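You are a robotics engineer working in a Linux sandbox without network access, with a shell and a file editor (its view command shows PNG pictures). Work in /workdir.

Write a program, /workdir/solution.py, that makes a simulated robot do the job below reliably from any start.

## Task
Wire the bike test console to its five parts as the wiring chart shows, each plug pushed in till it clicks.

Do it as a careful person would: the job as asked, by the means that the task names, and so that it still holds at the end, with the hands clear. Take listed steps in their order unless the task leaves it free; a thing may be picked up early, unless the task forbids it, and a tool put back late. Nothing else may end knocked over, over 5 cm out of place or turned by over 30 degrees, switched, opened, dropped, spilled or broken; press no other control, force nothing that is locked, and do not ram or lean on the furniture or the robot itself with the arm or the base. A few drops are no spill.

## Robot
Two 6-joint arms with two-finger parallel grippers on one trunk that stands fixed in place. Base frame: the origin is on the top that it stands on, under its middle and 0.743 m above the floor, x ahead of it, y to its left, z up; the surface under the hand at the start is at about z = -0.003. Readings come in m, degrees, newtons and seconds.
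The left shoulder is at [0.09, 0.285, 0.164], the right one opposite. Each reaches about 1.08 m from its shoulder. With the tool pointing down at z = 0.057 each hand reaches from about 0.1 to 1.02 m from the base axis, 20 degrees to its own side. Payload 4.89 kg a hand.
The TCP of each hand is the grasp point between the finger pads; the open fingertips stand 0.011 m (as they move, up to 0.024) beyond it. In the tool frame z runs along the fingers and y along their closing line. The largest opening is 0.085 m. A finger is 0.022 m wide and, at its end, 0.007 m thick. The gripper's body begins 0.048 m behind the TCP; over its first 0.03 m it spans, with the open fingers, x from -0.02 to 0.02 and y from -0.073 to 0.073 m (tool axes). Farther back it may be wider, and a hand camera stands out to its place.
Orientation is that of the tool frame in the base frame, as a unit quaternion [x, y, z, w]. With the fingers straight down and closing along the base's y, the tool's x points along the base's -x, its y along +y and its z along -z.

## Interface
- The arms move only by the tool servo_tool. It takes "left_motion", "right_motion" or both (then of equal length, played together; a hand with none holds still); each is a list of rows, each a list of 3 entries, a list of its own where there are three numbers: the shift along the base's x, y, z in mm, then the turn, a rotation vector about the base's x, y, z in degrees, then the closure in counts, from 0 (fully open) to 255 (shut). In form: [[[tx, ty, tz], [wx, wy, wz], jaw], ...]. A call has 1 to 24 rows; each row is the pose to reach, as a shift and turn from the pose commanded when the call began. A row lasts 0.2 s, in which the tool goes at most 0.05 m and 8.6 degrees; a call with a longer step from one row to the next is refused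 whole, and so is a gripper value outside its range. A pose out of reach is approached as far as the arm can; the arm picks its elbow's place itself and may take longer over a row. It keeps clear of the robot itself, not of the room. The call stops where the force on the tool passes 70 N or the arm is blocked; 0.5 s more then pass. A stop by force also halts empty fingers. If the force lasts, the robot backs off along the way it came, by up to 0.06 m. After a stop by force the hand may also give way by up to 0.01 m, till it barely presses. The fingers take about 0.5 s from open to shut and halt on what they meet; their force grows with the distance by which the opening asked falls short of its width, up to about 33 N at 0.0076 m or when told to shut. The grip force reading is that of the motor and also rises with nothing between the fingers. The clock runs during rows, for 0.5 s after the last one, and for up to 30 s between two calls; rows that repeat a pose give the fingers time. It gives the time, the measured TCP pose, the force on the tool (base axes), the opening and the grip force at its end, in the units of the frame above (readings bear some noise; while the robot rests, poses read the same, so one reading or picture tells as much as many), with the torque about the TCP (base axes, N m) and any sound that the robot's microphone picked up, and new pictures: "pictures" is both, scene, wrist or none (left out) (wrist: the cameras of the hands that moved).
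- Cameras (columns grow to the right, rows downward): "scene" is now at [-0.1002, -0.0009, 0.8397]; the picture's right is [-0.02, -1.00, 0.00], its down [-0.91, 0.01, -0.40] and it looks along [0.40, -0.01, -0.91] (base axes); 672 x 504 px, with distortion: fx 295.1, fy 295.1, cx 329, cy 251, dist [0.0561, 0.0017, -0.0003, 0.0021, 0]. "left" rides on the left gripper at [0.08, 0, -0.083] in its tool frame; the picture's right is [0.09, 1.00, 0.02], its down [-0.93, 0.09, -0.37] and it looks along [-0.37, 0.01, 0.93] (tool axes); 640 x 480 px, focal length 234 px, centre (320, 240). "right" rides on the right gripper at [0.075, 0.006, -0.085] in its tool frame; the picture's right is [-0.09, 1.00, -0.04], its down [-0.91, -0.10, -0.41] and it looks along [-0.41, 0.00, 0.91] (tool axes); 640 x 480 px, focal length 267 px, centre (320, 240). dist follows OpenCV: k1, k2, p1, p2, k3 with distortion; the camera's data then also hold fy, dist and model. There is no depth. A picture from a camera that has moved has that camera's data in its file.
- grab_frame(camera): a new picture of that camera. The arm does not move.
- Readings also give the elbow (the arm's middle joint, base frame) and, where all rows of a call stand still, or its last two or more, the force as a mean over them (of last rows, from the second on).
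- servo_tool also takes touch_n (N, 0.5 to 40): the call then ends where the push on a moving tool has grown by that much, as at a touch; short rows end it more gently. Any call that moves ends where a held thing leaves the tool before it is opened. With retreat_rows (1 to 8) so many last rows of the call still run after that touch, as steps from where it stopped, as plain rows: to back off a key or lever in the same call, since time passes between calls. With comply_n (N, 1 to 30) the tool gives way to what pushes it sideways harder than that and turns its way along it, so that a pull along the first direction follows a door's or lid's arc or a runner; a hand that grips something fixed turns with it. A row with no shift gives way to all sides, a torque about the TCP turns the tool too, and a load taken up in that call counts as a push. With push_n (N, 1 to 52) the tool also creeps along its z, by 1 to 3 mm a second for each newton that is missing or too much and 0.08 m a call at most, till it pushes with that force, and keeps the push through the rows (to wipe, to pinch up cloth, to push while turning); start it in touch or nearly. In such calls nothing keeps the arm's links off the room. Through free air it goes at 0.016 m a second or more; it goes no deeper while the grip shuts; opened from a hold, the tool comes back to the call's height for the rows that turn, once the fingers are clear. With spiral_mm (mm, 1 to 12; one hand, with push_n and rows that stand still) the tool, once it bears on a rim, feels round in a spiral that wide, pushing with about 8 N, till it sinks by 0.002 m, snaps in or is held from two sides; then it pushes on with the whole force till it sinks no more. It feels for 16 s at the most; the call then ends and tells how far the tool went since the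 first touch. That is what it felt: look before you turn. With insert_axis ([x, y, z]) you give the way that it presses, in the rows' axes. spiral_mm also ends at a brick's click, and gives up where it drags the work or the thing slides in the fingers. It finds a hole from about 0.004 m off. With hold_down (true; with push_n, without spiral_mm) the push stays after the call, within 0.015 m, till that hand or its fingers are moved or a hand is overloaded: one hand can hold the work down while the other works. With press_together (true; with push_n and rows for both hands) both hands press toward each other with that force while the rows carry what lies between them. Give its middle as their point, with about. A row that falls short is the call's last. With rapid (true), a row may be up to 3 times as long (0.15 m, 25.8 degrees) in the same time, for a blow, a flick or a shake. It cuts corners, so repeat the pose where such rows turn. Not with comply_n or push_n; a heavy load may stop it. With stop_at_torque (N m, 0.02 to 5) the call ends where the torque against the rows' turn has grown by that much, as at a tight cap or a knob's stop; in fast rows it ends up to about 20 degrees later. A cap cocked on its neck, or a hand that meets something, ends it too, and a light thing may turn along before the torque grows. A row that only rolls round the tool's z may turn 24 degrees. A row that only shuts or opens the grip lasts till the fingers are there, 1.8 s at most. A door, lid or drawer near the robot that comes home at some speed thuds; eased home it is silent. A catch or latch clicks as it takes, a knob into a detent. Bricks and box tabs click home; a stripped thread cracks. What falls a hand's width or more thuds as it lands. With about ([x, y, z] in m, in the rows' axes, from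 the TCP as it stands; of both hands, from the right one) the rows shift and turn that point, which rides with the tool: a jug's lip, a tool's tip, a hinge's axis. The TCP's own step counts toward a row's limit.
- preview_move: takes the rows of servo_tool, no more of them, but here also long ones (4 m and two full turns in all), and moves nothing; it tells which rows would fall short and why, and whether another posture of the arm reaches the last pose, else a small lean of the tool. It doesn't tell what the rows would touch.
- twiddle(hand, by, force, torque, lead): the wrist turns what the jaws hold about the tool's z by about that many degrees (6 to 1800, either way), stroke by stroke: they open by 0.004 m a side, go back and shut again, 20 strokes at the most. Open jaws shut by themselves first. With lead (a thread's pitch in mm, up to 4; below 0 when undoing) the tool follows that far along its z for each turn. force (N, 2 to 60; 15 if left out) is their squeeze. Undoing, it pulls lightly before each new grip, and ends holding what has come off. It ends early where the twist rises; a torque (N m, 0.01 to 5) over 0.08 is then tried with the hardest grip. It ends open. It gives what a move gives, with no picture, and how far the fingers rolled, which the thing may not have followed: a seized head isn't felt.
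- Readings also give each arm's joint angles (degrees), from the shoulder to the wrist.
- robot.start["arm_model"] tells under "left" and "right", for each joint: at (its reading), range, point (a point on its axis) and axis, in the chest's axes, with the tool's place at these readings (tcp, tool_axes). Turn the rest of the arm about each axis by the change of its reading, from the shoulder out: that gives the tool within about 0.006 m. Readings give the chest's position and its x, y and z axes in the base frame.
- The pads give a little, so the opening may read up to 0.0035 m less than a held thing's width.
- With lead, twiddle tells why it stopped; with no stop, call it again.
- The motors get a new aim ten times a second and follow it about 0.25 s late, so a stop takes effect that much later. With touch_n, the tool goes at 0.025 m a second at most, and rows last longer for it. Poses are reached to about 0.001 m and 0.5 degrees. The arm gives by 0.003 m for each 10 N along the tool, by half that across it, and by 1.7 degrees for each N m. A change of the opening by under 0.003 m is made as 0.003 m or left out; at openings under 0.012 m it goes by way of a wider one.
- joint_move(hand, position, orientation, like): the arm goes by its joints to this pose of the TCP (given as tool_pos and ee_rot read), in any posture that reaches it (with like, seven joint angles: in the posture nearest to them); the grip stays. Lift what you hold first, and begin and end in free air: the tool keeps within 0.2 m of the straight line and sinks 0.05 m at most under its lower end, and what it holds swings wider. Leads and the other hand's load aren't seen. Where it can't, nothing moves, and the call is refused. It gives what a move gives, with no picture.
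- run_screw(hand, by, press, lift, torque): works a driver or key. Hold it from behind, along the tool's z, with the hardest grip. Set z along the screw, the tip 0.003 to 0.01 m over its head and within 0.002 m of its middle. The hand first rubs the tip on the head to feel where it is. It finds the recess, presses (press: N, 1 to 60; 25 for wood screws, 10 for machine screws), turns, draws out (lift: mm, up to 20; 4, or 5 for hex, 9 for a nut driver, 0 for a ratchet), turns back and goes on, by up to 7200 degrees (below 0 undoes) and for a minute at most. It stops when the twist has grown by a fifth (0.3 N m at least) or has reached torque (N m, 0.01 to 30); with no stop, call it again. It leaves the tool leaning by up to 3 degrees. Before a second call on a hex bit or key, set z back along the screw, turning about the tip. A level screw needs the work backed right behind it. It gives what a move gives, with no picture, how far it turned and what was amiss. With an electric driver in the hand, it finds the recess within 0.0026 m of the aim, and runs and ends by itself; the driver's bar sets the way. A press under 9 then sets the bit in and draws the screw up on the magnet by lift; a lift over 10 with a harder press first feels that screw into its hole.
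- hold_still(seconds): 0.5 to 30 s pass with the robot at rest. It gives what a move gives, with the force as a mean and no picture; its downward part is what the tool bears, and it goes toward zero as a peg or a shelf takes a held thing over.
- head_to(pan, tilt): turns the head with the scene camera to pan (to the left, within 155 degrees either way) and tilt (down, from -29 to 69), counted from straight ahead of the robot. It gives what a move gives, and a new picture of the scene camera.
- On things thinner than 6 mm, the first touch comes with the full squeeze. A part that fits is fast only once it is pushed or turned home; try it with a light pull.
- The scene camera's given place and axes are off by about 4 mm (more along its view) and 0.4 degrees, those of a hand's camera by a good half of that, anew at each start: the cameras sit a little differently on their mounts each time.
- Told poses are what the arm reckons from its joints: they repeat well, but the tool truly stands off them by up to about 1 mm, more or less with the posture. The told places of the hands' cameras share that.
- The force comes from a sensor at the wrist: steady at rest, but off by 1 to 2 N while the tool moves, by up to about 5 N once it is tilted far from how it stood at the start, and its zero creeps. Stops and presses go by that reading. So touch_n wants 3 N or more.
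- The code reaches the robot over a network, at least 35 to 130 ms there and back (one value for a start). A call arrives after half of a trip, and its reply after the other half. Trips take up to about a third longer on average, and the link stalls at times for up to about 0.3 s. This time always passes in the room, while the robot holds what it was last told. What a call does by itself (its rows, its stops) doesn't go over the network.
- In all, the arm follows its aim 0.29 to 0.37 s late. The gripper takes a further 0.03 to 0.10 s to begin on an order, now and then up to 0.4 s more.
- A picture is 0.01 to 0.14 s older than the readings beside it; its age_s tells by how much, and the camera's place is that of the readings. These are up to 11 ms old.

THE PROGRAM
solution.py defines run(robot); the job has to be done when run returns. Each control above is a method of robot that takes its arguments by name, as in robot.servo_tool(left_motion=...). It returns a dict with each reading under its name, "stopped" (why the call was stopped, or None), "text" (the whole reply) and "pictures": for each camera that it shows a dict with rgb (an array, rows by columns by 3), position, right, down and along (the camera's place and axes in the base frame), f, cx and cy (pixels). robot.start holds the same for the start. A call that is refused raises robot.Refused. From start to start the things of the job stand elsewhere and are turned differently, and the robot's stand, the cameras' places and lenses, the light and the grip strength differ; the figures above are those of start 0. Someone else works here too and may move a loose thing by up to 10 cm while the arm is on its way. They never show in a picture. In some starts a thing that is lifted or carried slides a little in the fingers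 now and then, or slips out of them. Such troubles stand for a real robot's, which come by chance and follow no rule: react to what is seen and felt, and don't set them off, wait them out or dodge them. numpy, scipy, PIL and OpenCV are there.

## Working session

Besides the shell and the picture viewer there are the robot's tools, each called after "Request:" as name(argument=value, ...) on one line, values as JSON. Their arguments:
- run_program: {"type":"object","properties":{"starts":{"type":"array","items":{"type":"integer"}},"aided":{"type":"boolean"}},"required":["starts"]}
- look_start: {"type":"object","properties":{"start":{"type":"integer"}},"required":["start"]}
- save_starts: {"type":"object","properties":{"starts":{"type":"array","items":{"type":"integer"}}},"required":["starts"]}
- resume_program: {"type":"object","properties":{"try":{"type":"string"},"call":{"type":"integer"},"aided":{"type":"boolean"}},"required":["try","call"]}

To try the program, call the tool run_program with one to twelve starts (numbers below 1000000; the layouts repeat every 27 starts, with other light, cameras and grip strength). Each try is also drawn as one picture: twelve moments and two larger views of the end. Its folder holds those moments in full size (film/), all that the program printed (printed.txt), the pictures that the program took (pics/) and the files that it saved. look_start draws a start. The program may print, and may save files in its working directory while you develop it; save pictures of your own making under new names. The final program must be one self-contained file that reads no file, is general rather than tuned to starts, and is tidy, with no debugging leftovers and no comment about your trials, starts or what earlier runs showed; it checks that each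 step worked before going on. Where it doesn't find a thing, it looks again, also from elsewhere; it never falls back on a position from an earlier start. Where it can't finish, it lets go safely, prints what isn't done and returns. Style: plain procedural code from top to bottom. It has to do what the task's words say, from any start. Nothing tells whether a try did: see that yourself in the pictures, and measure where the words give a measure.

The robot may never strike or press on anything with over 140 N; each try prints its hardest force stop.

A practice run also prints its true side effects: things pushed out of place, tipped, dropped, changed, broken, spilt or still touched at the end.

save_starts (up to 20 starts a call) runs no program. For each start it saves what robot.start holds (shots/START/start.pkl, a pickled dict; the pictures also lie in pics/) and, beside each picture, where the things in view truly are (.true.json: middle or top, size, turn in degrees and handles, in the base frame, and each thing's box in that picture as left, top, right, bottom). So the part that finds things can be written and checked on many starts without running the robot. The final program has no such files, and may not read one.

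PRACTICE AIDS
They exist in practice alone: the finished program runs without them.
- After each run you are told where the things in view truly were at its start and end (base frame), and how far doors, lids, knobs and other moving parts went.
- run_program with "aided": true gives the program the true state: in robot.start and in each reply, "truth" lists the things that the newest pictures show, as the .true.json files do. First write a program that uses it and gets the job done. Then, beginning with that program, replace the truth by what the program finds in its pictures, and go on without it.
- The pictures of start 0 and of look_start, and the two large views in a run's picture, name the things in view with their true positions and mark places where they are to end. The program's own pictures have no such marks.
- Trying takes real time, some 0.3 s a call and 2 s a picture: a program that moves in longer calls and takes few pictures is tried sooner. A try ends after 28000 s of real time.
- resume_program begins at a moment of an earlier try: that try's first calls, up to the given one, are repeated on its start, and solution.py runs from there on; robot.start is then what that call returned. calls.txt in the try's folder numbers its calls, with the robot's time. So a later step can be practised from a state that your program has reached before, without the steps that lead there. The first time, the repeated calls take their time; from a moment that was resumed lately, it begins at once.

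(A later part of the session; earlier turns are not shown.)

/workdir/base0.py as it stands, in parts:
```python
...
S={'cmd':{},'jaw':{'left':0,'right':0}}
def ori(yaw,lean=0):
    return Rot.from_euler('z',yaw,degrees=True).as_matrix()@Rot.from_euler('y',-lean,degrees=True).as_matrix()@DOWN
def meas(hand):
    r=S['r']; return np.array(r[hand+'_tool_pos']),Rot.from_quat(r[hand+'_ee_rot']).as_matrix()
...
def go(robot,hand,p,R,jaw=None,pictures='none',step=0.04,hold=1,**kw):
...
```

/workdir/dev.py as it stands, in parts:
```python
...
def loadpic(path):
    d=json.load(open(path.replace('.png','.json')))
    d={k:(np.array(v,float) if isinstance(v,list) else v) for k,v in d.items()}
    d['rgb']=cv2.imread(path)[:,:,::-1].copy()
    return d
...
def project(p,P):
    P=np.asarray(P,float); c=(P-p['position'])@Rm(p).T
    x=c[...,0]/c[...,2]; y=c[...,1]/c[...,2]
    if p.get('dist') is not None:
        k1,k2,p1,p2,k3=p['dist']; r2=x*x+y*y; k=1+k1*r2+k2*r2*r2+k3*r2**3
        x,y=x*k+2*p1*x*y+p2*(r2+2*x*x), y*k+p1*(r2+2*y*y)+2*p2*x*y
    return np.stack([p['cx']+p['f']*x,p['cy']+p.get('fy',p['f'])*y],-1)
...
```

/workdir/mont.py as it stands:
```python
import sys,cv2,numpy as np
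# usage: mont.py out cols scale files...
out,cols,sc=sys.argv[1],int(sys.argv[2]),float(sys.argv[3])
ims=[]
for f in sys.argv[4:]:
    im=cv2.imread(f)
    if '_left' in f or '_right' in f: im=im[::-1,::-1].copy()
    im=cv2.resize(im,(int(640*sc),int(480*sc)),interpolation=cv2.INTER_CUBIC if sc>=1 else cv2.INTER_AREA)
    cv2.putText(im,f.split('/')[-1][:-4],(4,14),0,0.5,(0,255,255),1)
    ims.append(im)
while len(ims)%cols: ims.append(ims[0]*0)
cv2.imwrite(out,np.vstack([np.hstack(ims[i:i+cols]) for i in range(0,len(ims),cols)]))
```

```bash
cd /workdir && cat base0.py > solution.py; cat >> solution.py <<'EOF'
import re
def short(robot,hand,poses):
    p0,R0=S['cmd'].get(hand) or meas(hand)
    rows=[[list((np.array(p)-p0)*1000),list(Rot.from_matrix(R@R0.T).as_rotvec(degrees=True)),200] for p,R in poses]
    r=robot.preview_move(**{hand+'_motion':rows})
    t=r.get(hand+' hand would fall short')
    if not t: 
        S['ok']=r['text']
        return [],''
    return [int(x)-1 for x in re.findall(r'\d+',t.split('(')[0])],t.split('(')[1][:60]
def run(robot):
    S['r']=robot.start
    go(robot,'right',[0.36,-0.25,0.4],ori(0),jaw=200)
    go(robot,'left',[0.36,0.25,0.4],ori(0),jaw=200,pictures='scene')
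    xs=np.arange(0.42,0.12,-0.015)
    for yaw in (0,-15,-60,60):
      for lean in (-25,-10,0,5,10,15):
        out=[];why=set()
        for y in np.arange(-0.5,0.06,0.05):
            b,t=short(robot,'right',[([0.44,y,0.1],ori(yaw,lean))]+[([x,y,0.04],ori(yaw,lean)) for x in xs])
            out.append(xs[max(b[0]-2,0)] if b else 0); why.add(t.split(':')[-1].split(';')[0])
        print('>> own',yaw,lean,np.round(out,3),why)
    for park in ([0.36,0.25,0.4],[0.3,0.25,0.55],[0.3,0.18,0.62],[0.4,0.45,0.4]):
        go(robot,'left',park,ori(0),pictures='scene')
        print('>>',S['r']['left_joint angles'])
        for lean in (0,10):
            out=[];why=set()
            for y in np.arange(0.0,0.46,0.05):
                b,t=short(robot,'right',[([0.44,-0.1,0.1],ori(0,lean)),([0.44,y,0.1],ori(0,lean))]+[([x,y,0.04],ori(0,lean)) for x in xs])
                out.append(xs[max(b[0]-3,0)] if b else 0); why.add(t.split(':')[-1].split(';')[0])
            print('>> cross',park,lean,np.round(out,3),why)
    print('>>',S['ok'])
    go(robot,'left',[0.3,0.25,0.55],ori(0))
    go(robot,'right',[0.3,0.02,0.2],ori(79,30),jaw=0,pictures='wrist')
    go(robot,'right',[0.3,0.12,0.2],ori(79,30),jaw=0,pictures='wrist')
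    go(robot,'right',[0.3,-0.2,0.3],ori(0,0),jaw=0)
    go(robot,'right',[0.3,-0.25,0.55],ori(0))
    go(robot,'left',[0.3,0.1,0.25],ori(0))
    go(robot,'left',[0.33,-0.13,0.2],ori(-101,30),jaw=0,pictures='wrist')
    go(robot,'left',[0.33,0.1,0.2],ori(-90,70),jaw=0,pictures='wrist')
    go(robot,'right',[0.33,-0.2,0.2],ori(0),jaw=200)
    go(robot,'right',[0.33,-0.1,0.1],ori(0),jaw=200)
    robot.grab_frame(camera='left')
    go(robot,'right',[0.33,-0.1,0.1],ori(90),jaw=200)
    robot.grab_frame(camera='left')
EOF
```

```text
(no output)
```

Request:
run_program(starts=[0], aided=true)

```text
start 0: the program ran to its end; ended at 58 s after 387 calls; force stops 0; side effects: none; picture: runs/006_start0/film.png
truly, at the start (base frame, m): red lead middle [0.278, 0.323, -0.001]; red plug middle [0.428, 0.386, 0.003], turned -64.0 degrees; red plug middle [0.335, 0.306, 0.003], turned -47.0 degrees; blue lead middle [0.164, 0.104, 0.001]; blue plug middle [0.268, 0.125, 0.003], turned -104.0 degrees; blue plug middle [0.275, 0.053, 0.003], turned -95.0 degrees; yellow lead middle [0.173, -0.257, -0.001]; yellow plug middle [0.31, -0.249, 0.004], turned -59.0 degrees; yellow plug middle [0.248, -0.307, 0.003], turned -107.0 degrees; green lead middle [0.125, 0.201, 0.0]; green plug middle [0.211, 0.237, 0.003], turned -100.0 degrees; green plug middle [0.266, 0.146, 0.004], turned -94.0 degrees; white lead middle [0.179, -0.064, -0.001]; white plug middle [0.291, -0.071, 0.003], turned -98.0 degrees; white plug middle [0.288, -0.098, 0.003], turned -104.0 degrees; wiring chart middle [0.591, -0.013, 0.211], turned -101.0 degrees
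truly, at the end (base frame, m): red lead middle [0.278, 0.323, -0.001]; red plug middle [0.428, 0.386, 0.003], turned -64.0 degrees; red plug middle [0.335, 0.306, 0.003], turned -47.0 degrees; blue lead middle [0.164, 0.104, 0.001]; blue plug middle [0.268, 0.125, 0.003], turned -104.0 degrees; blue plug middle [0.275, 0.053, 0.003], turned -95.0 degrees; yellow lead middle [0.173, -0.257, -0.001]; yellow plug middle [0.31, -0.249, 0.004], turned -59.0 degrees; yellow plug middle [0.248, -0.307, 0.003], turned -107.0 degrees; green lead middle [0.125, 0.201, 0.0]; green plug middle [0.211, 0.237, 0.003], turned -100.0 degrees; green plug middle [0.266, 0.146, 0.004], turned -94.0 degrees; white lead middle [0.179, -0.064, -0.001]; white plug middle [0.291, -0.071, 0.003], turned -98.0 degrees; white plug middle [0.288, -0.098, 0.003], turned -104.0 degrees; wiring chart middle [0.591, -0.013, 0.211], turned -101.0 degrees
  0.1 -0.1] [-0.1 -0.1  0. ] None F [0.1, -0.8, -0.3] 0.0184 0.1 22.1 []
>> [8.1, -21.4, 0.0, 75.1, 53.8, 89.9, 8.1]
>> cross [0.3, 0.25, 0.55] 0 [0.    0.    0.    0.    0.18  0.225 0.225 0.225 0.24  0.42 ] {'', ' the arm would meet the other arm', ' joint 3 at its end '}
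>> cross [0.3, 0.25, 0.55] 10 [0.    0.    0.    0.    0.195 0.24  0.24  0.24  0.255 0.42 ] {'', ' the arm would meet the other arm', ' joint 3 at its end '}
left [0.3  0.18 0.62] err [-0.6  0.9 -0.2] [0. 0. 0.] None F [-0.1, 0.2, -0.4] 0.0184 0.0 24.8 []
>> [21.6, -8.9, 0.0, 53.8, 44.9, 90.0, 21.6]
>> cross [0.3, 0.18, 0.62] 0 [0.    0.    0.    0.    0.    0.195 0.195 0.225 0.24  0.42 ] {'', ' the arm would meet the other arm', ' joint 3 at its end '}
>> cross [0.3, 0.18, 0.62] 10 [0.    0.    0.    0.    0.    0.195 0.21  0.24  0.255 0.42 ] {'', ' the arm would meet the other arm', ' joint 3 at its end '}
left [0.4  0.45 0.4 ] err [-0.6  0.2  0.1] [-0.1  0.   0. ] None F [-0.5, -0.6, 0.2] 0.0184 0.0 28.6 []
>> [-28.4, -23.4, 0.0, 100.4, 76.9, 89.9, -28.4]
>> cross [0.4, 0.45, 0.4] 0 [0.    0.    0.    0.    0.195 0.3   0.315 0.3   0.255 0.42 ] {'', ' the arm would meet the other arm', ' joint 3 at its end '}
>> cross [0.4, 0.45, 0.4] 10 [0.    0.    0.    0.    0.225 0.315 0.33  0.315 0.42  0.42 ] {'', ' the arm would meet the other arm'}
>> every row is in reach
left [0.3  0.25 0.55] err [-0.5  0.   0.3] [ 0.  -0.1  0. ] None F [-0.3, 0.3, -0.3] 0.0184 0.1 31.8 []
right [0.3  0.02 0.2 ] err [-0.3  0.1  0.1] [ 0.1 -0.1 -0.1] None F [-1.4, -1.1, -1.7] 0.0851 0.1 34.8 []
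right [0.3  0.12 0.2 ] err [-0.4  0.3 -0.3] [ 0.1 -0.  -0.2] None F [-1.5, -1.3, -1.8] 0.0851 0.1 36.3 []
right [ 0.3 -0.2  0.3] err [-0.7  0.4 -0.1] [0.3 0.  0. ] None F [0.1, 0.4, 0.1] 0.0851 0.0 39.4 []
right [ 0.3  -0.25  0.55] err [-0.7  0.2  0. ] [0.  0.1 0. ] None F [-0.2, 0.2, -0.5] 0.0851 0.1 41.6 []
left [0.3  0.1  0.25] err [-0.6  0.7  0.2] [0. 0. 0.] None F [0.1, 0.4, 0.4] 0.0184 0.1 44.3 []
left [ 0.33 -0.13  0.2 ] err [ 0.   0.3 -0.3] [-0.1 -0.2  0. ] None F [-0.4, 0.6, 0.3] 0.0851 0.1 47.9 []
left [0.33 0.1  0.2 ] err [-0.3 -0.2 -0.3] [-0.1 -0.1  0.1] None F [0.3, -0.4, 1.0] 0.0851 0.1 50.1 []
right [ 0.33 -0.2   0.2 ] err [-0.7  0.5  0.5] [0.  0.1 0. ] None F [-0.3, -0.4, -0.5] 0.0184 0.0 52.8 []
right [ 0.33 -0.1   0.1 ] err [-0.1  0.3  0.1] [0.  0.1 0. ] None F [-0.2, -0.2, -0.1] 0.0184 0.0 54.4 []
right [ 0.33 -0.1   0.1 ] err [0.  0.3 0. ] [ 0.   0.  -0.2] None F [-0.2, 0.1, -0.2] 0.0184 0.1 57.8 []
```

```bash
cd /workdir; grep '>>' runs/006_start0/printed.txt | cut -c1-220; ls runs/006_start0/pics/*.png
```

```text
>> own 0 -25 [0.18  0.195 0.195 0.21  0.21  0.165 0.    0.    0.    0.    0.    0.   ] {" the arm would meet the robot's body", ''}
>> own 0 -10 [0.24  0.255 0.255 0.255 0.24  0.195 0.    0.    0.    0.    0.    0.   ] {" the arm would meet the robot's body", ''}
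>> own 0 0 [0.285 0.3   0.3   0.285 0.27  0.225 0.15  0.    0.    0.    0.    0.   ] {" the arm would meet the robot's body", ''}
>> own 0 5 [0.315 0.33  0.33  0.315 0.3   0.27  0.195 0.    0.    0.    0.    0.   ] {" the arm would meet the robot's body", ''}
>> own 0 10 [0.345 0.36  0.36  0.345 0.33  0.285 0.225 0.    0.    0.    0.    0.   ] {" the arm would meet the robot's body", ''}
>> own 0 15 [0.375 0.375 0.39  0.375 0.36  0.315 0.255 0.    0.    0.    0.    0.   ] {" the arm would meet the robot's body", ''}
>> own -15 -25 [0.165 0.195 0.225 0.225 0.225 0.18  0.    0.    0.    0.    0.    0.   ] {" the arm would meet the robot's body", ''}
>> own -15 -10 [0.24  0.24  0.27  0.27  0.24  0.195 0.    0.    0.    0.    0.    0.   ] {" the arm would meet the robot's body", ''}
>> own -15 0 [0.285 0.3   0.3   0.285 0.27  0.225 0.15  0.    0.    0.    0.    0.   ] {" the arm would meet the robot's body", ''}
>> own -15 5 [0.315 0.33  0.33  0.315 0.3   0.255 0.18  0.    0.    0.    0.    0.   ] {" the arm would meet the robot's body", ''}
>> own -15 10 [0.345 0.36  0.36  0.345 0.315 0.285 0.195 0.    0.    0.    0.    0.   ] {" the arm would meet the robot's body", ''}
>> own -15 15 [0.375 0.375 0.375 0.36  0.345 0.3   0.225 0.    0.    0.    0.    0.   ] {" the arm would meet the robot's body", ''}
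>> own -60 -25 [0.225 0.255 0.27  0.27  0.24  0.225 0.21  0.18  0.    0.    0.    0.   ] {" the arm would meet the robot's body", ''}
>> own -60 -10 [0.255 0.285 0.285 0.27  0.255 0.24  0.195 0.    0.    0.    0.    0.   ] {" the arm would meet the robot's body", ''}
>> own -60 0 [0.285 0.3   0.3   0.285 0.27  0.225 0.15  0.    0.    0.    0.    0.   ] {" the arm would meet the robot's body", ''}
>> own -60 5 [0.315 0.315 0.315 0.3   0.27  0.225 0.    0.    0.    0.    0.    0.   ] {" the arm would meet the robot's body", ''}
>> own -60 10 [0.33  0.33  0.33  0.315 0.285 0.21  0.    0.    0.    0.    0.    0.   ] {" the arm would meet the robot's body", ''}
>> own -60 15 [0.345 0.345 0.345 0.315 0.285 0.195 0.    0.    0.    0.    0.    0.   ] {" the arm would meet the robot's body", ''}
>> own 60 -25 [0.27  0.255 0.225 0.18  0.    0.    0.    0.    0.    0.    0.    0.   ] {" the arm would meet the robot's body", ''}
>> own 60 -10 [0.285 0.285 0.27  0.255 0.21  0.    0.    0.    0.    0.    0.    0.   ] {" the arm would meet the robot's body", ''}
>> own 60 0 [0.285 0.3   0.3   0.285 0.27  0.225 0.15  0.    0.    0.    0.    0.   ] {" the arm would meet the robot's body", ''}
>> own 60 5 [0.285 0.3   0.315 0.315 0.3   0.27  0.21  0.    0.    0.    0.    0.   ] {" the arm would meet the robot's body", ''}
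>> own 60 10 [0.285 0.315 0.33  0.33  0.315 0.3   0.255 0.18  0.    0.    0.    0.   ] {" the arm would meet the robot's body", ''}
>> own 60 15 [0.285 0.315 0.33  0.345 0.33  0.315 0.285 0.24  0.    0.    0.    0.   ] {" the arm would meet the robot's body", ''}
>> [6.5, -22.9, 0.0, 100.2, 77.3, 89.9, 6.5]
>> cross [0.36, 0.25, 0.4] 0 [0.    0.    0.    0.    0.195 0.225 0.42  0.42  0.42  0.42 ] {'', ' the arm would meet the other arm'}
>> cross [0.36, 0.25, 0.4] 10 [0.    0.    0.    0.    0.195 0.42  0.42  0.42  0.42  0.42 ] {'', ' the arm would meet the other arm'}
>> [8.1, -21.4, 0.0, 75.1, 53.8, 89.9, 8.1]
>> cross [0.3, 0.25, 0.55] 0 [0.    0.    0.    0.    0.18  0.225 0.225 0.225 0.24  0.42 ] {'', ' the arm would meet the other arm', ' joint 3 at its end '}
>> cross [0.3, 0.25, 0.55] 10 [0.    0.    0.    0.    0.195 0.24  0.24  0.24  0.255 0.42 ] {'', ' the arm would meet the other arm', ' joint 3 at its end '}
>> [21.6, -8.9, 0.0, 53.8, 44.9, 90.0, 21.6]
>> cross [0.3, 0.18, 0.62] 0 [0.    0.    0.    0.    0.    0.195 0.195 0.225 0.24  0.42 ] {'', ' the arm would meet the other arm', ' joint 3 at its end '}
>> cross [0.3, 0.18, 0.62] 10 [0.    0.    0.    0.    0.    0.195 0.21  0.24  0.255 0.42 ] {'', ' the arm would meet the other arm', ' joint 3 at its end '}
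>> [-28.4, -23.4, 0.0, 100.4, 76.9, 89.9, -28.4]
>> cross [0.4, 0.45, 0.4] 0 [0.    0.    0.    0.    0.195 0.3   0.315 0.3   0.255 0.42 ] {'', ' the arm would meet the other arm', ' joint 3 at its end '}
>> cross [0.4, 0.45, 0.4] 10 [0.    0.    0.    0.    0.225 0.315 0.33  0.315 0.42  0.42 ] {'', ' the arm would meet the other arm'}
>> every row is in reach
runs/006_start0/pics/000_left.png
runs/006_start0/pics/000_right.png
runs/006_start0/pics/000_scene.png
runs/006_start0/pics/002_scene.png
runs/006_start0/pics/293_scene.png
runs/006_start0/pics/314_scene.png
runs/006_start0/pics/335_scene.png
runs/006_start0/pics/356_scene.png
runs/006_start0/pics/378_right.png
runs/006_start0/pics/380_right.png
runs/006_start0/pics/385_left.png
runs/006_start0/pics/387_left.png
runs/006_start0/pics/391_left.png
runs/006_start0/pics/393_left.png
```

```bash
cd /workdir && P=runs/006_start0/pics; python3 mont.py view/a.png 3 0.85 $P/335_scene.png $P/356_scene.png $P/380_right.png $P/385_left.png $P/391_left.png $P/393_left.png
cat > t2.py <<'EOF'
from dev import *
P='runs/006_start0/pics/'
def rect(p,o,a,b,ra,rb,s=0.0005):
    A,B=np.meshgrid(np.arange(*ra,s),np.arange(rb[1],rb[0],-s))
    uv=project(p,np.array(o)+A[...,None]*np.array(a)+B[...,None]*np.array(b)).astype(np.float32)
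    im=cv2.remap(p['rgb'],uv[...,0],uv[...,1],cv2.INTER_CUBIC)[...,::-1]
    im=(255*(im/255.)**0.6).astype(np.uint8).copy()
    for x in np.arange(np.ceil(ra[0]/0.02)*0.02,ra[1],0.02):
        u=int(round((x-ra[0])/s)); im[::3,min(u,im.shape[1]-1)]=(0,255,255); cv2.putText(im,f'{x*1000:.0f}',(u+1,12),0,0.35,(0,0,255))
    for y in np.arange(np.ceil(rb[0]/0.02)*0.02,rb[1],0.02):
        v=min(int(round((rb[1]-y)/s)),im.shape[0]-1); im[v,::3]=(0,255,255); cv2.putText(im,f'{y*1000:.0f}',(0,v),0,0.35,(0,0,255))
    return im
yaw=np.radians(-11);n=np.array([np.cos(yaw),np.sin(yaw),0]); l=np.array([-n[1],n[0],0]); z=[0,0,1]; c=np.array([0.394,0.026,-0.003])
a=rect(loadpic(P+'391_left.png'),[0.33,-0.1,0.1],[1,0,0],z,(-0.13,0.07),(-0.04,0.2))
b=rect(loadpic(P+'393_left.png'),[0.33,-0.1,0.1],[1,0,0],z,(-0.1,0.1),(-0.04,0.2))
g=rect(loadpic(P+'380_right.png'),c+0.21*l,n,z,(-0.05,0.15),(-0.02,0.22))
m=rect(loadpic(P+'385_left.png'),c-0.28*l,n,z,(-0.05,0.15),(-0.02,0.22))
k=rect(loadpic('runs/002_start0/pics/025_left.png'),c+0.09*l,n,z,(-0.05,0.15),(-0.02,0.22))
k2=rect(loadpic(P+'385_left.png'),c-0.19*l,n,z,(-0.05,0.15),(-0.02,0.22))
cv2.imwrite('view/b.png',np.vstack([np.hstack([x[:480,:400] for x in r]) for r in ([a,b,g],[m,k,k2])]))
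EOF
python3 t2.py
```

```text
(no output)
```

View /workdir/view/a.png

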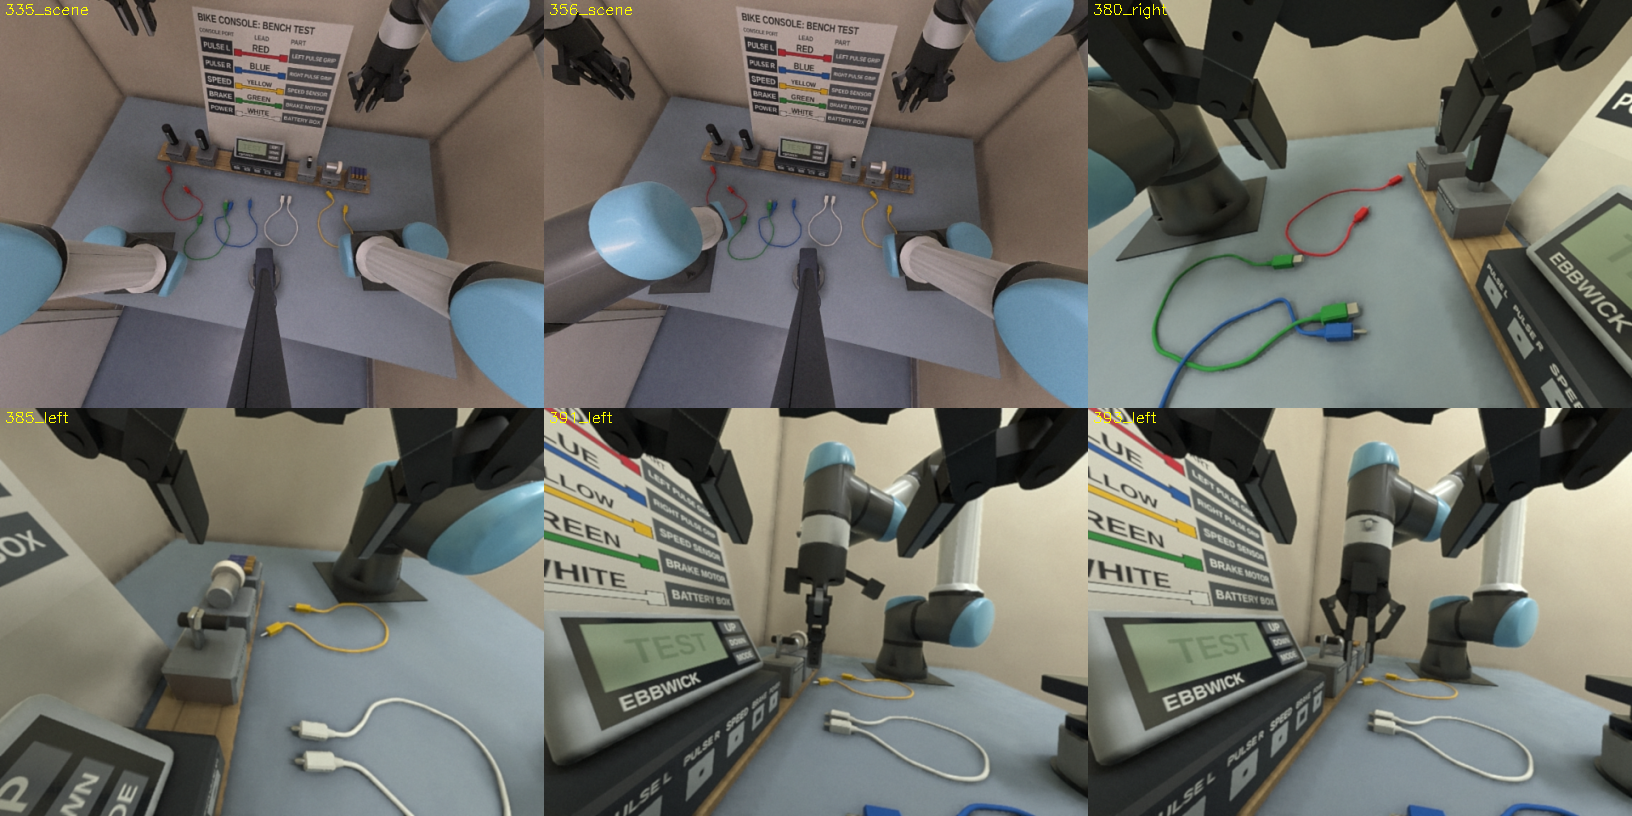

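View /workdir/view/b.png

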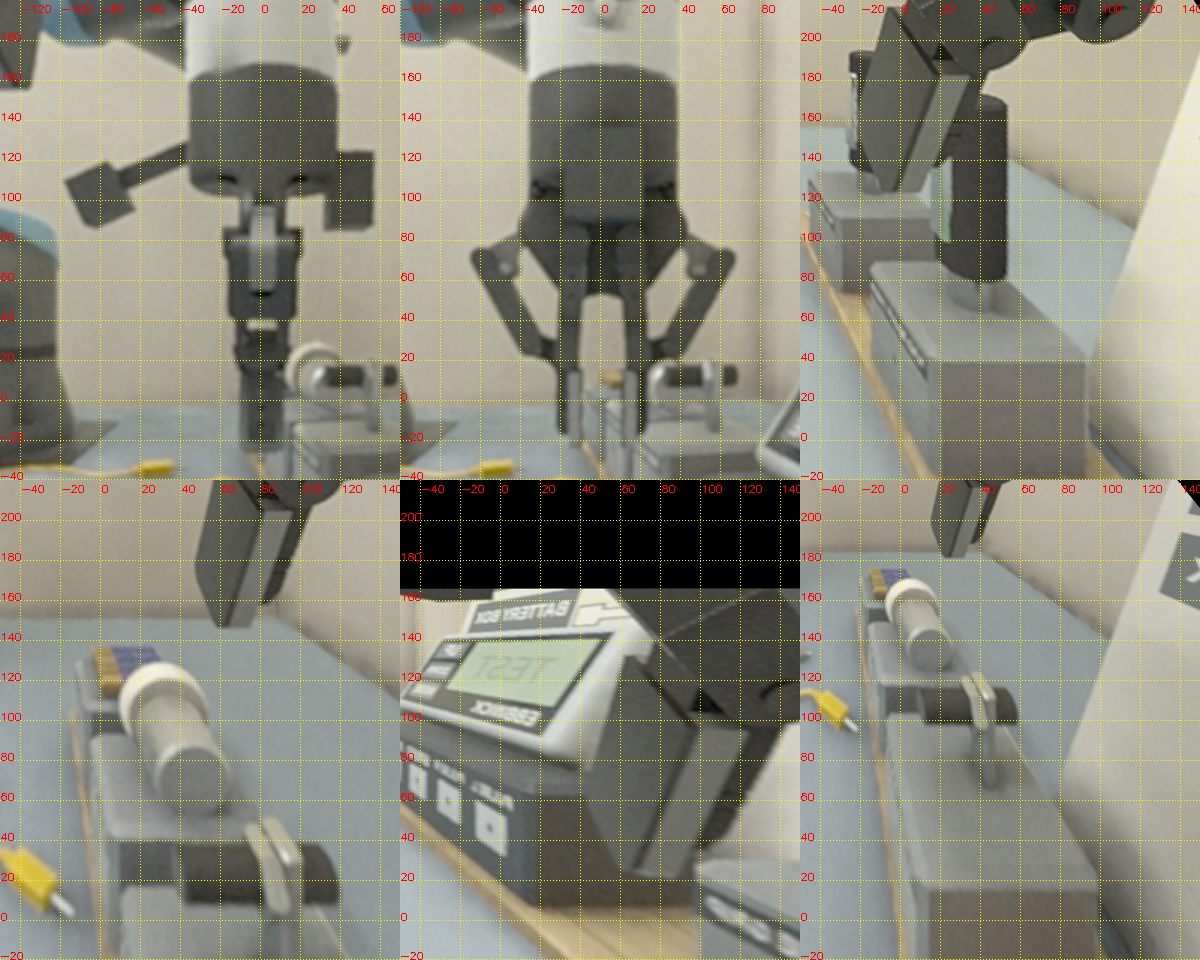

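```bash
cd /workdir && cat > t3.py <<'EOF'
from dev import *
import time
def axes(yaw): return np.array([np.cos(yaw),np.sin(yaw),0]),np.array([-np.sin(yaw),np.cos(yaw),0])
def sample(p,P):
    uv=project(p,P).astype(np.float32); return cv2.remap(p['rgb'],uv[...,0],uv[...,1],cv2.INTER_LINEAR,borderMode=cv2.BORDER_REPLICATE)
def find_rail(p):
    step=0.004
    A,B=np.meshgrid(np.arange(0.2,0.75,step),np.arange(-0.8,0.8,step),indexing='ij')
    a,b=np.meshgrid(np.arange(-12,13)*step,np.arange(-125,126)*step,indexing='ij')
    wood=(a>-0.019)&(a<0)&(abs(b)<0.42)
    gaps=(a>0)&(((b>0.115)&(b<0.17))|((b>0.265)&(b<0.295))|((b<-0.115)&(b>-0.155)))
    front=(a<-0.026)&(abs(b)<0.42)
    ends=(a>-0.019)&(abs(b)>0.45)
    boxes=(a>0.004)&((abs(b)<0.1)|(np.min([abs(b-c) for c in (0.335,0.215,-0.195,-0.285,-0.38)],0)<0.028))
    best=(-9,)
    for yaw in np.radians(np.arange(-30,30.1,0.5)):
        n,l=axes(yaw)
        im=np.log(sample(p,A[...,None]*n+B[...,None]*l+[0,0,0.006]).astype(np.float32)+8)
        w=im[...,0]-im[...,2]
        m=[cv2.filter2D(w,-1,(k/k.sum()).astype(np.float32)) for k in (wood,gaps,front,ends,boxes)]
        s=np.minimum(m[0]-m[2],m[0]-m[4])+np.minimum(m[1]-m[4],m[1]-m[3])
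        i=np.unravel_index(s.argmax(),s.shape)
        if s[i]>best[0]: best=(s[i],yaw,A[i]*n+B[i]*l)
    return best
rows=[]
for i in range(14):
    p=loadpic(f'shots/{i}/pics/000_scene.png'); t=time.time()
    s,yaw,c=find_rail(p); n,l=axes(yaw)
    tt=json.load(open(f'shots/{i}/pics/000_scene.true.json'))['things']
    ch=[x for x in tt if x['name']=='wiring chart'][0]
    print(i,round(s,2),round(np.degrees(yaw),1),ch['yaw']+90,c.round(3),round((ch['centre']-c)@n,3),round((ch['centre']-c)@l,3),round(time.time()-t,1),p['dist'],p['model'])
    print('    ',[(x['name'][0],int((x['centre']-c)@n*1000),int((x['centre']-c)@l*1000),int(x['yaw']-ch['yaw'])) for x in tt if 'plug' in x['name']])
    A,B=np.meshgrid(np.arange(0.1,-0.05,-0.00125),np.arange(0.5,-0.5,-0.00125),indexing='ij')
    rows.append(sample(p,c+A[...,None]*n+B[...,None]*l+[0,0,0.006]))
cv2.imwrite('view/a.png',np.hstack([np.vstack(rows[:7]),np.vstack(rows[7:])])[...,::-1])
EOF
python3 t3.py
```

```text
0 0.85 -12.0 -11.0 [0.408 0.032 0.   ] 0.189 -0.006 2.0 [ 0.0561  0.0017 -0.0003  0.0021  0.    ] radial
     [('r', -53, 350, 37), ('r', -127, 252, 54), ('b', -155, 61, -3), ('b', -134, -6, 6), ('y', -37, -295, 42), ('y', -85, -364, -6), ('g', -234, 159, 1), ('g', -162, 82, 7), ('w', -92, -124, 3), ('w', -89, -151, -3)]
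1 1.23 13.5 13.0 [ 0.474 -0.005  0.   ] 0.188 0.006 2.0 [ 0.0028  0.0091 -0.0009  0.0003  0.    ] radial
     [('r', -81, 360, 27), ('r', -121, 300, 23), ('b', -109, 75, -5), ('b', -114, 27, -6), ('y', -127, -275, -4), ('y', -224, -307, -6), ('g', -130, 174, -59), ('g', -91, 108, -36), ('w', -45, -9, 2), ('w', -114, -46, -24)]
2 1.04 -4.5 -3.0 [0.497 0.041 0.   ] 0.191 0.059 2.0 [ 0.0424 -0.0248  0.0013  0.0017  0.    ] radial
     [('r', -76, 345, -25), ('r', -133, 317, -52), ('b', -51, -28, -20), ('b', -97, -55, -33), ('y', -115, -257, 28), ('y', -100, -331, -17), ('g', -93, 153, -45), ('g', -175, 108, -30), ('w', -95, -127, -4), ('w', -162, -169, 6)]
3 1.0 5.5 5.0 [0.469 0.057 0.   ] 0.192 0.005 2.0 [ 0.0482 -0.0176 -0.0009 -0.0002  0.    ] radial
     [('r', -81, 411, 43), ('r', -69, 335, 20), ('b', -147, 32, 42), ('b', -103, -30, 17), ('y', -49, -253, 18), ('y', -114, -276, -9), ('g', -169, 119, -11), ('g', -92, 98, -5), ('w', -91, -154, 11), ('w', -101, -186, 29)]
4 0.96 13.5 14.0 [ 0.461 -0.033  0.   ] 0.188 -0.025 2.0 [ 0.0399  0.0004  0.0003 -0.001   0.    ] radial
     [('r', -55, 358, -4), ('r', -79, 337, 15), ('b', -96, 102, -8), ('b', -92, 56, 12), ('y', -173, -294, 1), ('y', -150, -362, 4), ('g', -105, 275, 10), ('g', -83, 167, 9), ('w', -41, -210, -32), ('w', -42, -284, -18)]
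5 0.8 0.5 0.0 [ 0.472 -0.004  0.   ] 0.196 -0.015 2.0 [-0.0126 -0.0186 -0.0005  0.0023  0.    ] radial
     [('r', -45, 377, 14), ('r', -80, 353, 51), ('b', -123, 88, 74), ('b', -102, -5, 39), ('y', -156, -260, -32), ('y', -150, -318, -19), ('g', -58, 213, 6), ('g', -106, 197, 19), ('w', -181, -136, 8), ('w', -94, -177, 31)]
6 0.67 3.0 3.0 [0.463 0.108 0.   ] 0.196 -0.029 2.0 [ 0.0282 -0.0017 -0.0003  0.0007  0.    ] radial
     [('r', -44, 361, 77), ('b', -154, 27, 27), ('b', -52, -34, -5), ('y', -49, -235, -21), ('y', -98, -390, -27), ('g', -42, 108, -18), ('g', -86, 55, -35), ('w', -84, -108, -2), ('w', -91, -152, -2)]
7 0.97 -14.5 -16.0 [0.462 0.062 0.   ] 0.203 -0.06 2.0 [ 0.0014  0.003   0.0012 -0.0014  0.    ] radial
     [('r', -132, 295, -8), ('r', -192, 259, 40), ('b', -63, -21, 23), ('b', -87, -101, 8), ('y', -48, -313, 30), ('y', -26, -416, -4), ('g', -135, 195, 30), ('g', -85, 118, 7), ('w', -176, -127, 28), ('w', -149, -229, 56)]
8 0.91 -9.0 -9.0 [ 0.496 -0.042  0.   ] 0.205 0.045 2.0 [ 0.0389 -0.0069  0.0009 -0.001   0.    ] radial
     [('r', -94, 408, -76), ('r', -124, 397, -15), ('b', -35, 66, -5), ('b', -95, 48, -18), ('y', -101, -228, 60), ('y', -61, -266, 44), ('g', -104, 268, 9), ('g', -68, 165, -26), ('w', -115, -122, -16), ('w', -156, -146, -33)]
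9 0.9 -13.0 -12.0 [0.464 0.07  0.   ] 0.189 0.005 2.0 [ 0.0281 -0.0117  0.0006 -0.0001  0.    ] radial
     [('r', -195, 333, -8), ('r', -148, 264, -59), ('b', -44, -80, -10), ('b', -168, -75, -14), ('y', -88, -280, -36), ('y', -116, -319, -40), ('g', -47, 92, -22), ('g', -130, 101, -17), ('w', -62, -191, -3), ('w', -63, -238, -2)]
10 1.15 -0.5 -1.0 [0.472 0.036 0.   ] 0.18 0.012 2.0 [ 0.0426 -0.0047 -0.0003 -0.0006  0.    ] radial
     [('r', -240, 306, 263), ('r', -176, 305, -82), ('b', -142, 56, 30), ('b', -119, 14, 30), ('y', -46, -307, -37), ('y', -112, -367, -36), ('g', -65, 157, -10), ('g', -86, 119, 14), ('w', -128, -33, 23), ('w', -120, -140, -12)]
11 1.01 7.0 6.0 [0.487 0.04  0.   ] 0.176 -0.018 1.9 [-0.0074 -0.0144 -0.0015 -0.0017  0.    ] radial
     [('r', -66, 390, 30), ('r', -76, 302, -4), ('b', -115, 49, -9), ('b', -77, 29, 1), ('y', -124, -253, 46), ('y', -43, -293, 20), ('g', -187, 186, 26), ('g', -130, 146, 47), ('w', -43, -161, -37), ('w', -125, -172, -15)]
12 0.92 -11.0 -11.0 [0.46  0.017 0.   ] 0.194 -0.023 1.9 [ 0.0253 -0.0153 -0.0022  0.0012  0.    ] radial
     [('r', -148, 293, 3), ('r', -243, 297, 44), ('b', -121, 72, 31), ('b', -94, -51, -15), ('y', -66, -302, -28), ('y', -106, -357, -20), ('g', -80, 222, -28), ('g', -102, 180, -28), ('w', -87, -132, 48), ('w', -66, -155, 30)]
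13 1.1 13.5 14.0 [ 0.429 -0.041  0.   ] 0.194 -0.0 2.0 [ 0.0623 -0.0108 -0.0004  0.0003  0.    ] radial
     [('r', -133, 303, -50), ('r', -161, 314, -34), ('b', -73, -61, 26), ('b', -31, -142, -1), ('y', -71, -217, 14), ('y', -48, -327, -4), ('g', -85, 245, -11), ('g', -49, 187, -19), ('w', -191, -171, 33), ('w', -115, -168, 24)]
```

View /workdir/view/a.png

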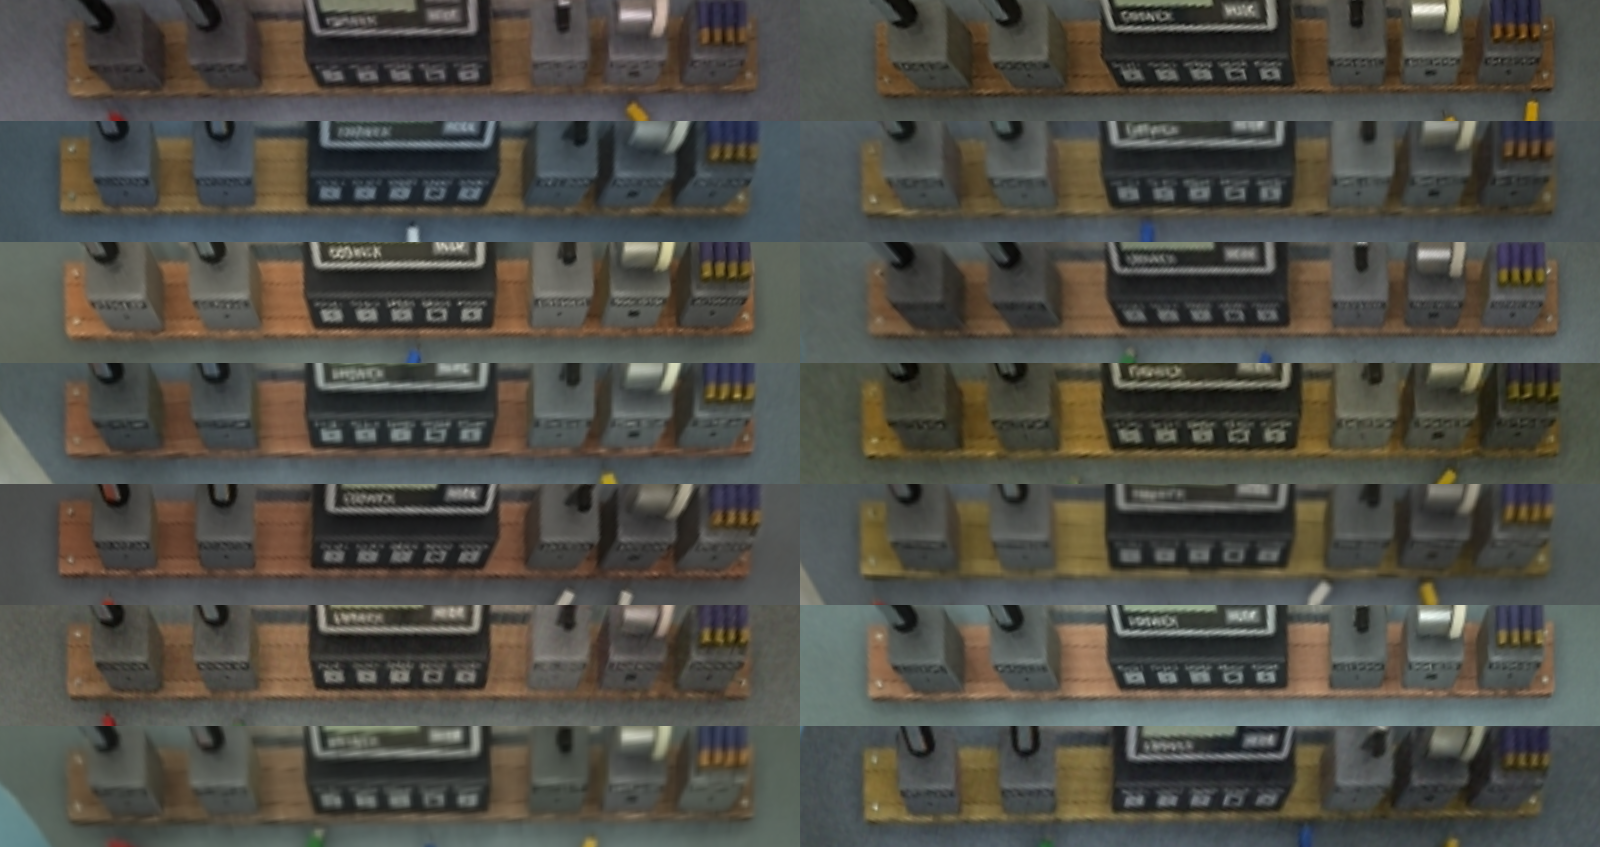

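```bash
cd /workdir && mkdir -p src && cat > src/geom.py <<'EOF'
import re

import cv2
import numpy as np
from scipy import ndimage
from scipy.optimize import least_squares
from scipy.spatial.transform import Rotation

MM = 0.001
DEG = np.pi / 180
UP = np.array([0.0, 0.0, 1.0])
HANDS = ("left", "right")
SIDE = {"left": 1, "right": -1}
OTHER = {"left": "right", "right": "left"}
FINGERS_DOWN = np.diag([-1.0, 1.0, -1.0])


def heading(yaw):
    """The level unit vectors ahead and to the left for a yaw."""
    return np.array([np.cos(yaw), np.sin(yaw), 0.0]), np.array([-np.sin(yaw), np.cos(yaw), 0.0])


def attitude(yaw, pitch=0.0, roll=0.0):
    """The axes (ahead, left, up) of a body that is turned, rolled and pitched nose up."""
    return Rotation.from_euler("ZXY", [yaw, roll, -pitch]).as_matrix()


def wrap(angle):
    return (angle + np.pi) % (2 * np.pi) - np.pi


def tool_axes(pose):
    """A pose is [x, y, z, yaw, lean, roll]; with lean the fingers point ahead and down."""
    return attitude(*pose[3:]) @ FINGERS_DOWN


def pose_from(position, axes, near_yaw):
    yaw, roll, pitch = Rotation.from_matrix(axes @ FINGERS_DOWN).as_euler("ZXY")
    return np.r_[position, near_yaw + wrap(yaw - near_yaw), -pitch, roll]


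def project(view, points):
    """Pixels at which a view shows points."""
    seen = (np.asarray(points) - view["position"]) @ view["axes"]
    depth = np.maximum(seen[..., 2], 1e-3)
    x, y = np.clip(seen[..., 0] / depth, -2, 2), np.clip(seen[..., 1] / depth, -2, 2)
    if view["dist"].any():
        k1, k2, p1, p2, k3 = view["dist"]
        r2 = np.minimum(x * x + y * y, 3.0)
        bulge = 1 + r2 * (k1 + r2 * (k2 + r2 * k3))
        x, y = (x * bulge + 2 * p1 * x * y + p2 * (r2 + 2 * x * x),
                y * bulge + 2 * p2 * x * y + p1 * (r2 + 2 * y * y))
    return np.stack([x, y], -1) * view["focal"] + view["centre"]


def sample(image, pixels):
    """An image's values at a grid of pixels."""
    pixels = pixels.astype(np.float32)
    return cv2.remap(image, pixels[..., 0], pixels[..., 1], cv2.INTER_LINEAR, borderMode=cv2.BORDER_REPLICATE)


def make_view(picture):
    axes = np.array([picture["right"], picture["down"], picture["along"]], float).T
    return {"rgb": np.asarray(picture["rgb"], np.float32), "position": np.array(picture["position"], float),
            "axes": Rotation.from_matrix(axes).as_matrix(),
            "focal": np.array([picture["f"], picture.get("fy", picture["f"])], float),
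            "centre": np.array([picture["cx"], picture["cy"]], float) - 0.5,
            "dist": np.array(picture.get("dist", np.zeros(5)), float)}
EOF
cat src/geom.py > solution.py; cat >> solution.py <<'EOF'
import pickle
def find_rail(p):
    step=0.004
    A,B=np.meshgrid(np.arange(0.25,0.7,step),np.arange(-0.75,0.75,step),indexing='ij')
    a,b=np.meshgrid(np.arange(-12,13)*step,np.arange(-125,126)*step,indexing='ij')
    wood=(a>-0.010)&(a<0.002)&(abs(b)<0.42)
    gaps=(a>0)&(((b>0.115)&(b<0.17))|((b>0.265)&(b<0.295))|((b<-0.115)&(b>-0.155)))
    front=(a<-0.014)&(a>-0.03)&(abs(b)<0.42)
    ends=(a>-0.01)&(abs(b)>0.45)
    boxes=(a>0.01)&((abs(b)<0.1)|(np.min([abs(b-c) for c in (0.335,0.215,-0.195,-0.285,-0.38)],0)<0.028))
    best=(-9,)
    for yaw in np.radians(np.arange(-25,25.1,0.5)):
        n,l=heading(yaw)
        im=np.log(sample(p['rgb'],project(p,A[...,None]*n+B[...,None]*l+[0,0,0.0]))+8)
        w=im[...,0]-im[...,2]
        m=[cv2.filter2D(w,-1,(k/k.sum()).astype(np.float32)) for k in (wood,gaps,front,ends,boxes)]
        s=np.minimum(m[0]-m[2],m[0]-m[4])+np.minimum(m[1]-m[4],m[1]-m[3])
        i=np.unravel_index(s.argmax(),s.shape)
        if s[i]>best[0]: best=(s[i],yaw,A[i]*n+B[i]*l)
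    return best
def meas(r,h,y=0): return pose_from(r[h+'_tool_pos'],Rotation.from_quat(r[h+'_ee_rot']).as_matrix(),y)
def run(robot):
    cmd={h:meas(robot.start,h) for h in HANDS}; log=[]
    def go(h,pose,jaw,tag=None):
        pose=np.array(pose,float); p0=cmd[h]; d=pose-p0
        n=int(max(1,np.ceil(np.linalg.norm(d[:3])/0.045),np.ceil(np.linalg.norm(d[3:])/(8*DEG))))
        rows=[[list(d[:3]*1000*(i+1)/n),list(Rotation.from_matrix(tool_axes(p0+d*(i+1)/n)@tool_axes(p0).T).as_rotvec(degrees=True)),jaw] for i in range(n)]
        r=robot.servo_tool(**{h+'_motion':rows+rows[-1:]*(2 if tag else 0)},pictures='wrist' if tag else 'none')
        cmd[h]=pose; m=meas(r,h,pose[3])
        if np.linalg.norm(m[:3]-pose[:3])>0.003: cmd[h]=m; print('short',h,tag,r['stopped'])
        if tag: log.append((tag,h,r))
    go('left',[0.3,0.18,0.62,0,0,0],0); go('right',[0.3,-0.18,0.62,0,0,0],0)
    r=robot.head_to(pan=0,tilt=58); log.append(('scene','scene',r))
    s,yaw,c=find_rail(make_view(r['pictures']['scene'])); n,l=heading(yaw)
    for h in HANDS:
        k=SIDE[h]
        go(h,[*(c-0.17*n+0.1*k*l+0.08*UP),yaw,0,0],0,'open')
        go(h,[*(c-0.17*n+0.0*k*l+0.08*UP),yaw,0,0],170,'half')
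        for b in (-0.12,0,0.12): go(h,[*(c-0.045*n+b*k*l+0.125*UP),yaw,15*DEG,0],255,'survey')
        go(h,[*(c-0.065*n+0.22*k*l+0.11*UP),yaw+20*k*DEG,0,0],255,'survey')
        for b in (0.25,0.1): go(h,[*(c-0.06*n+b*k*l+0.2*UP),yaw,0,0],0,'top')
        go(h,[0.3,0.18*k,0.62,0,0,0],0)
    pickle.dump((yaw,c,log),open('log.pkl','wb'))
EOF
```

```text
(no output)
```

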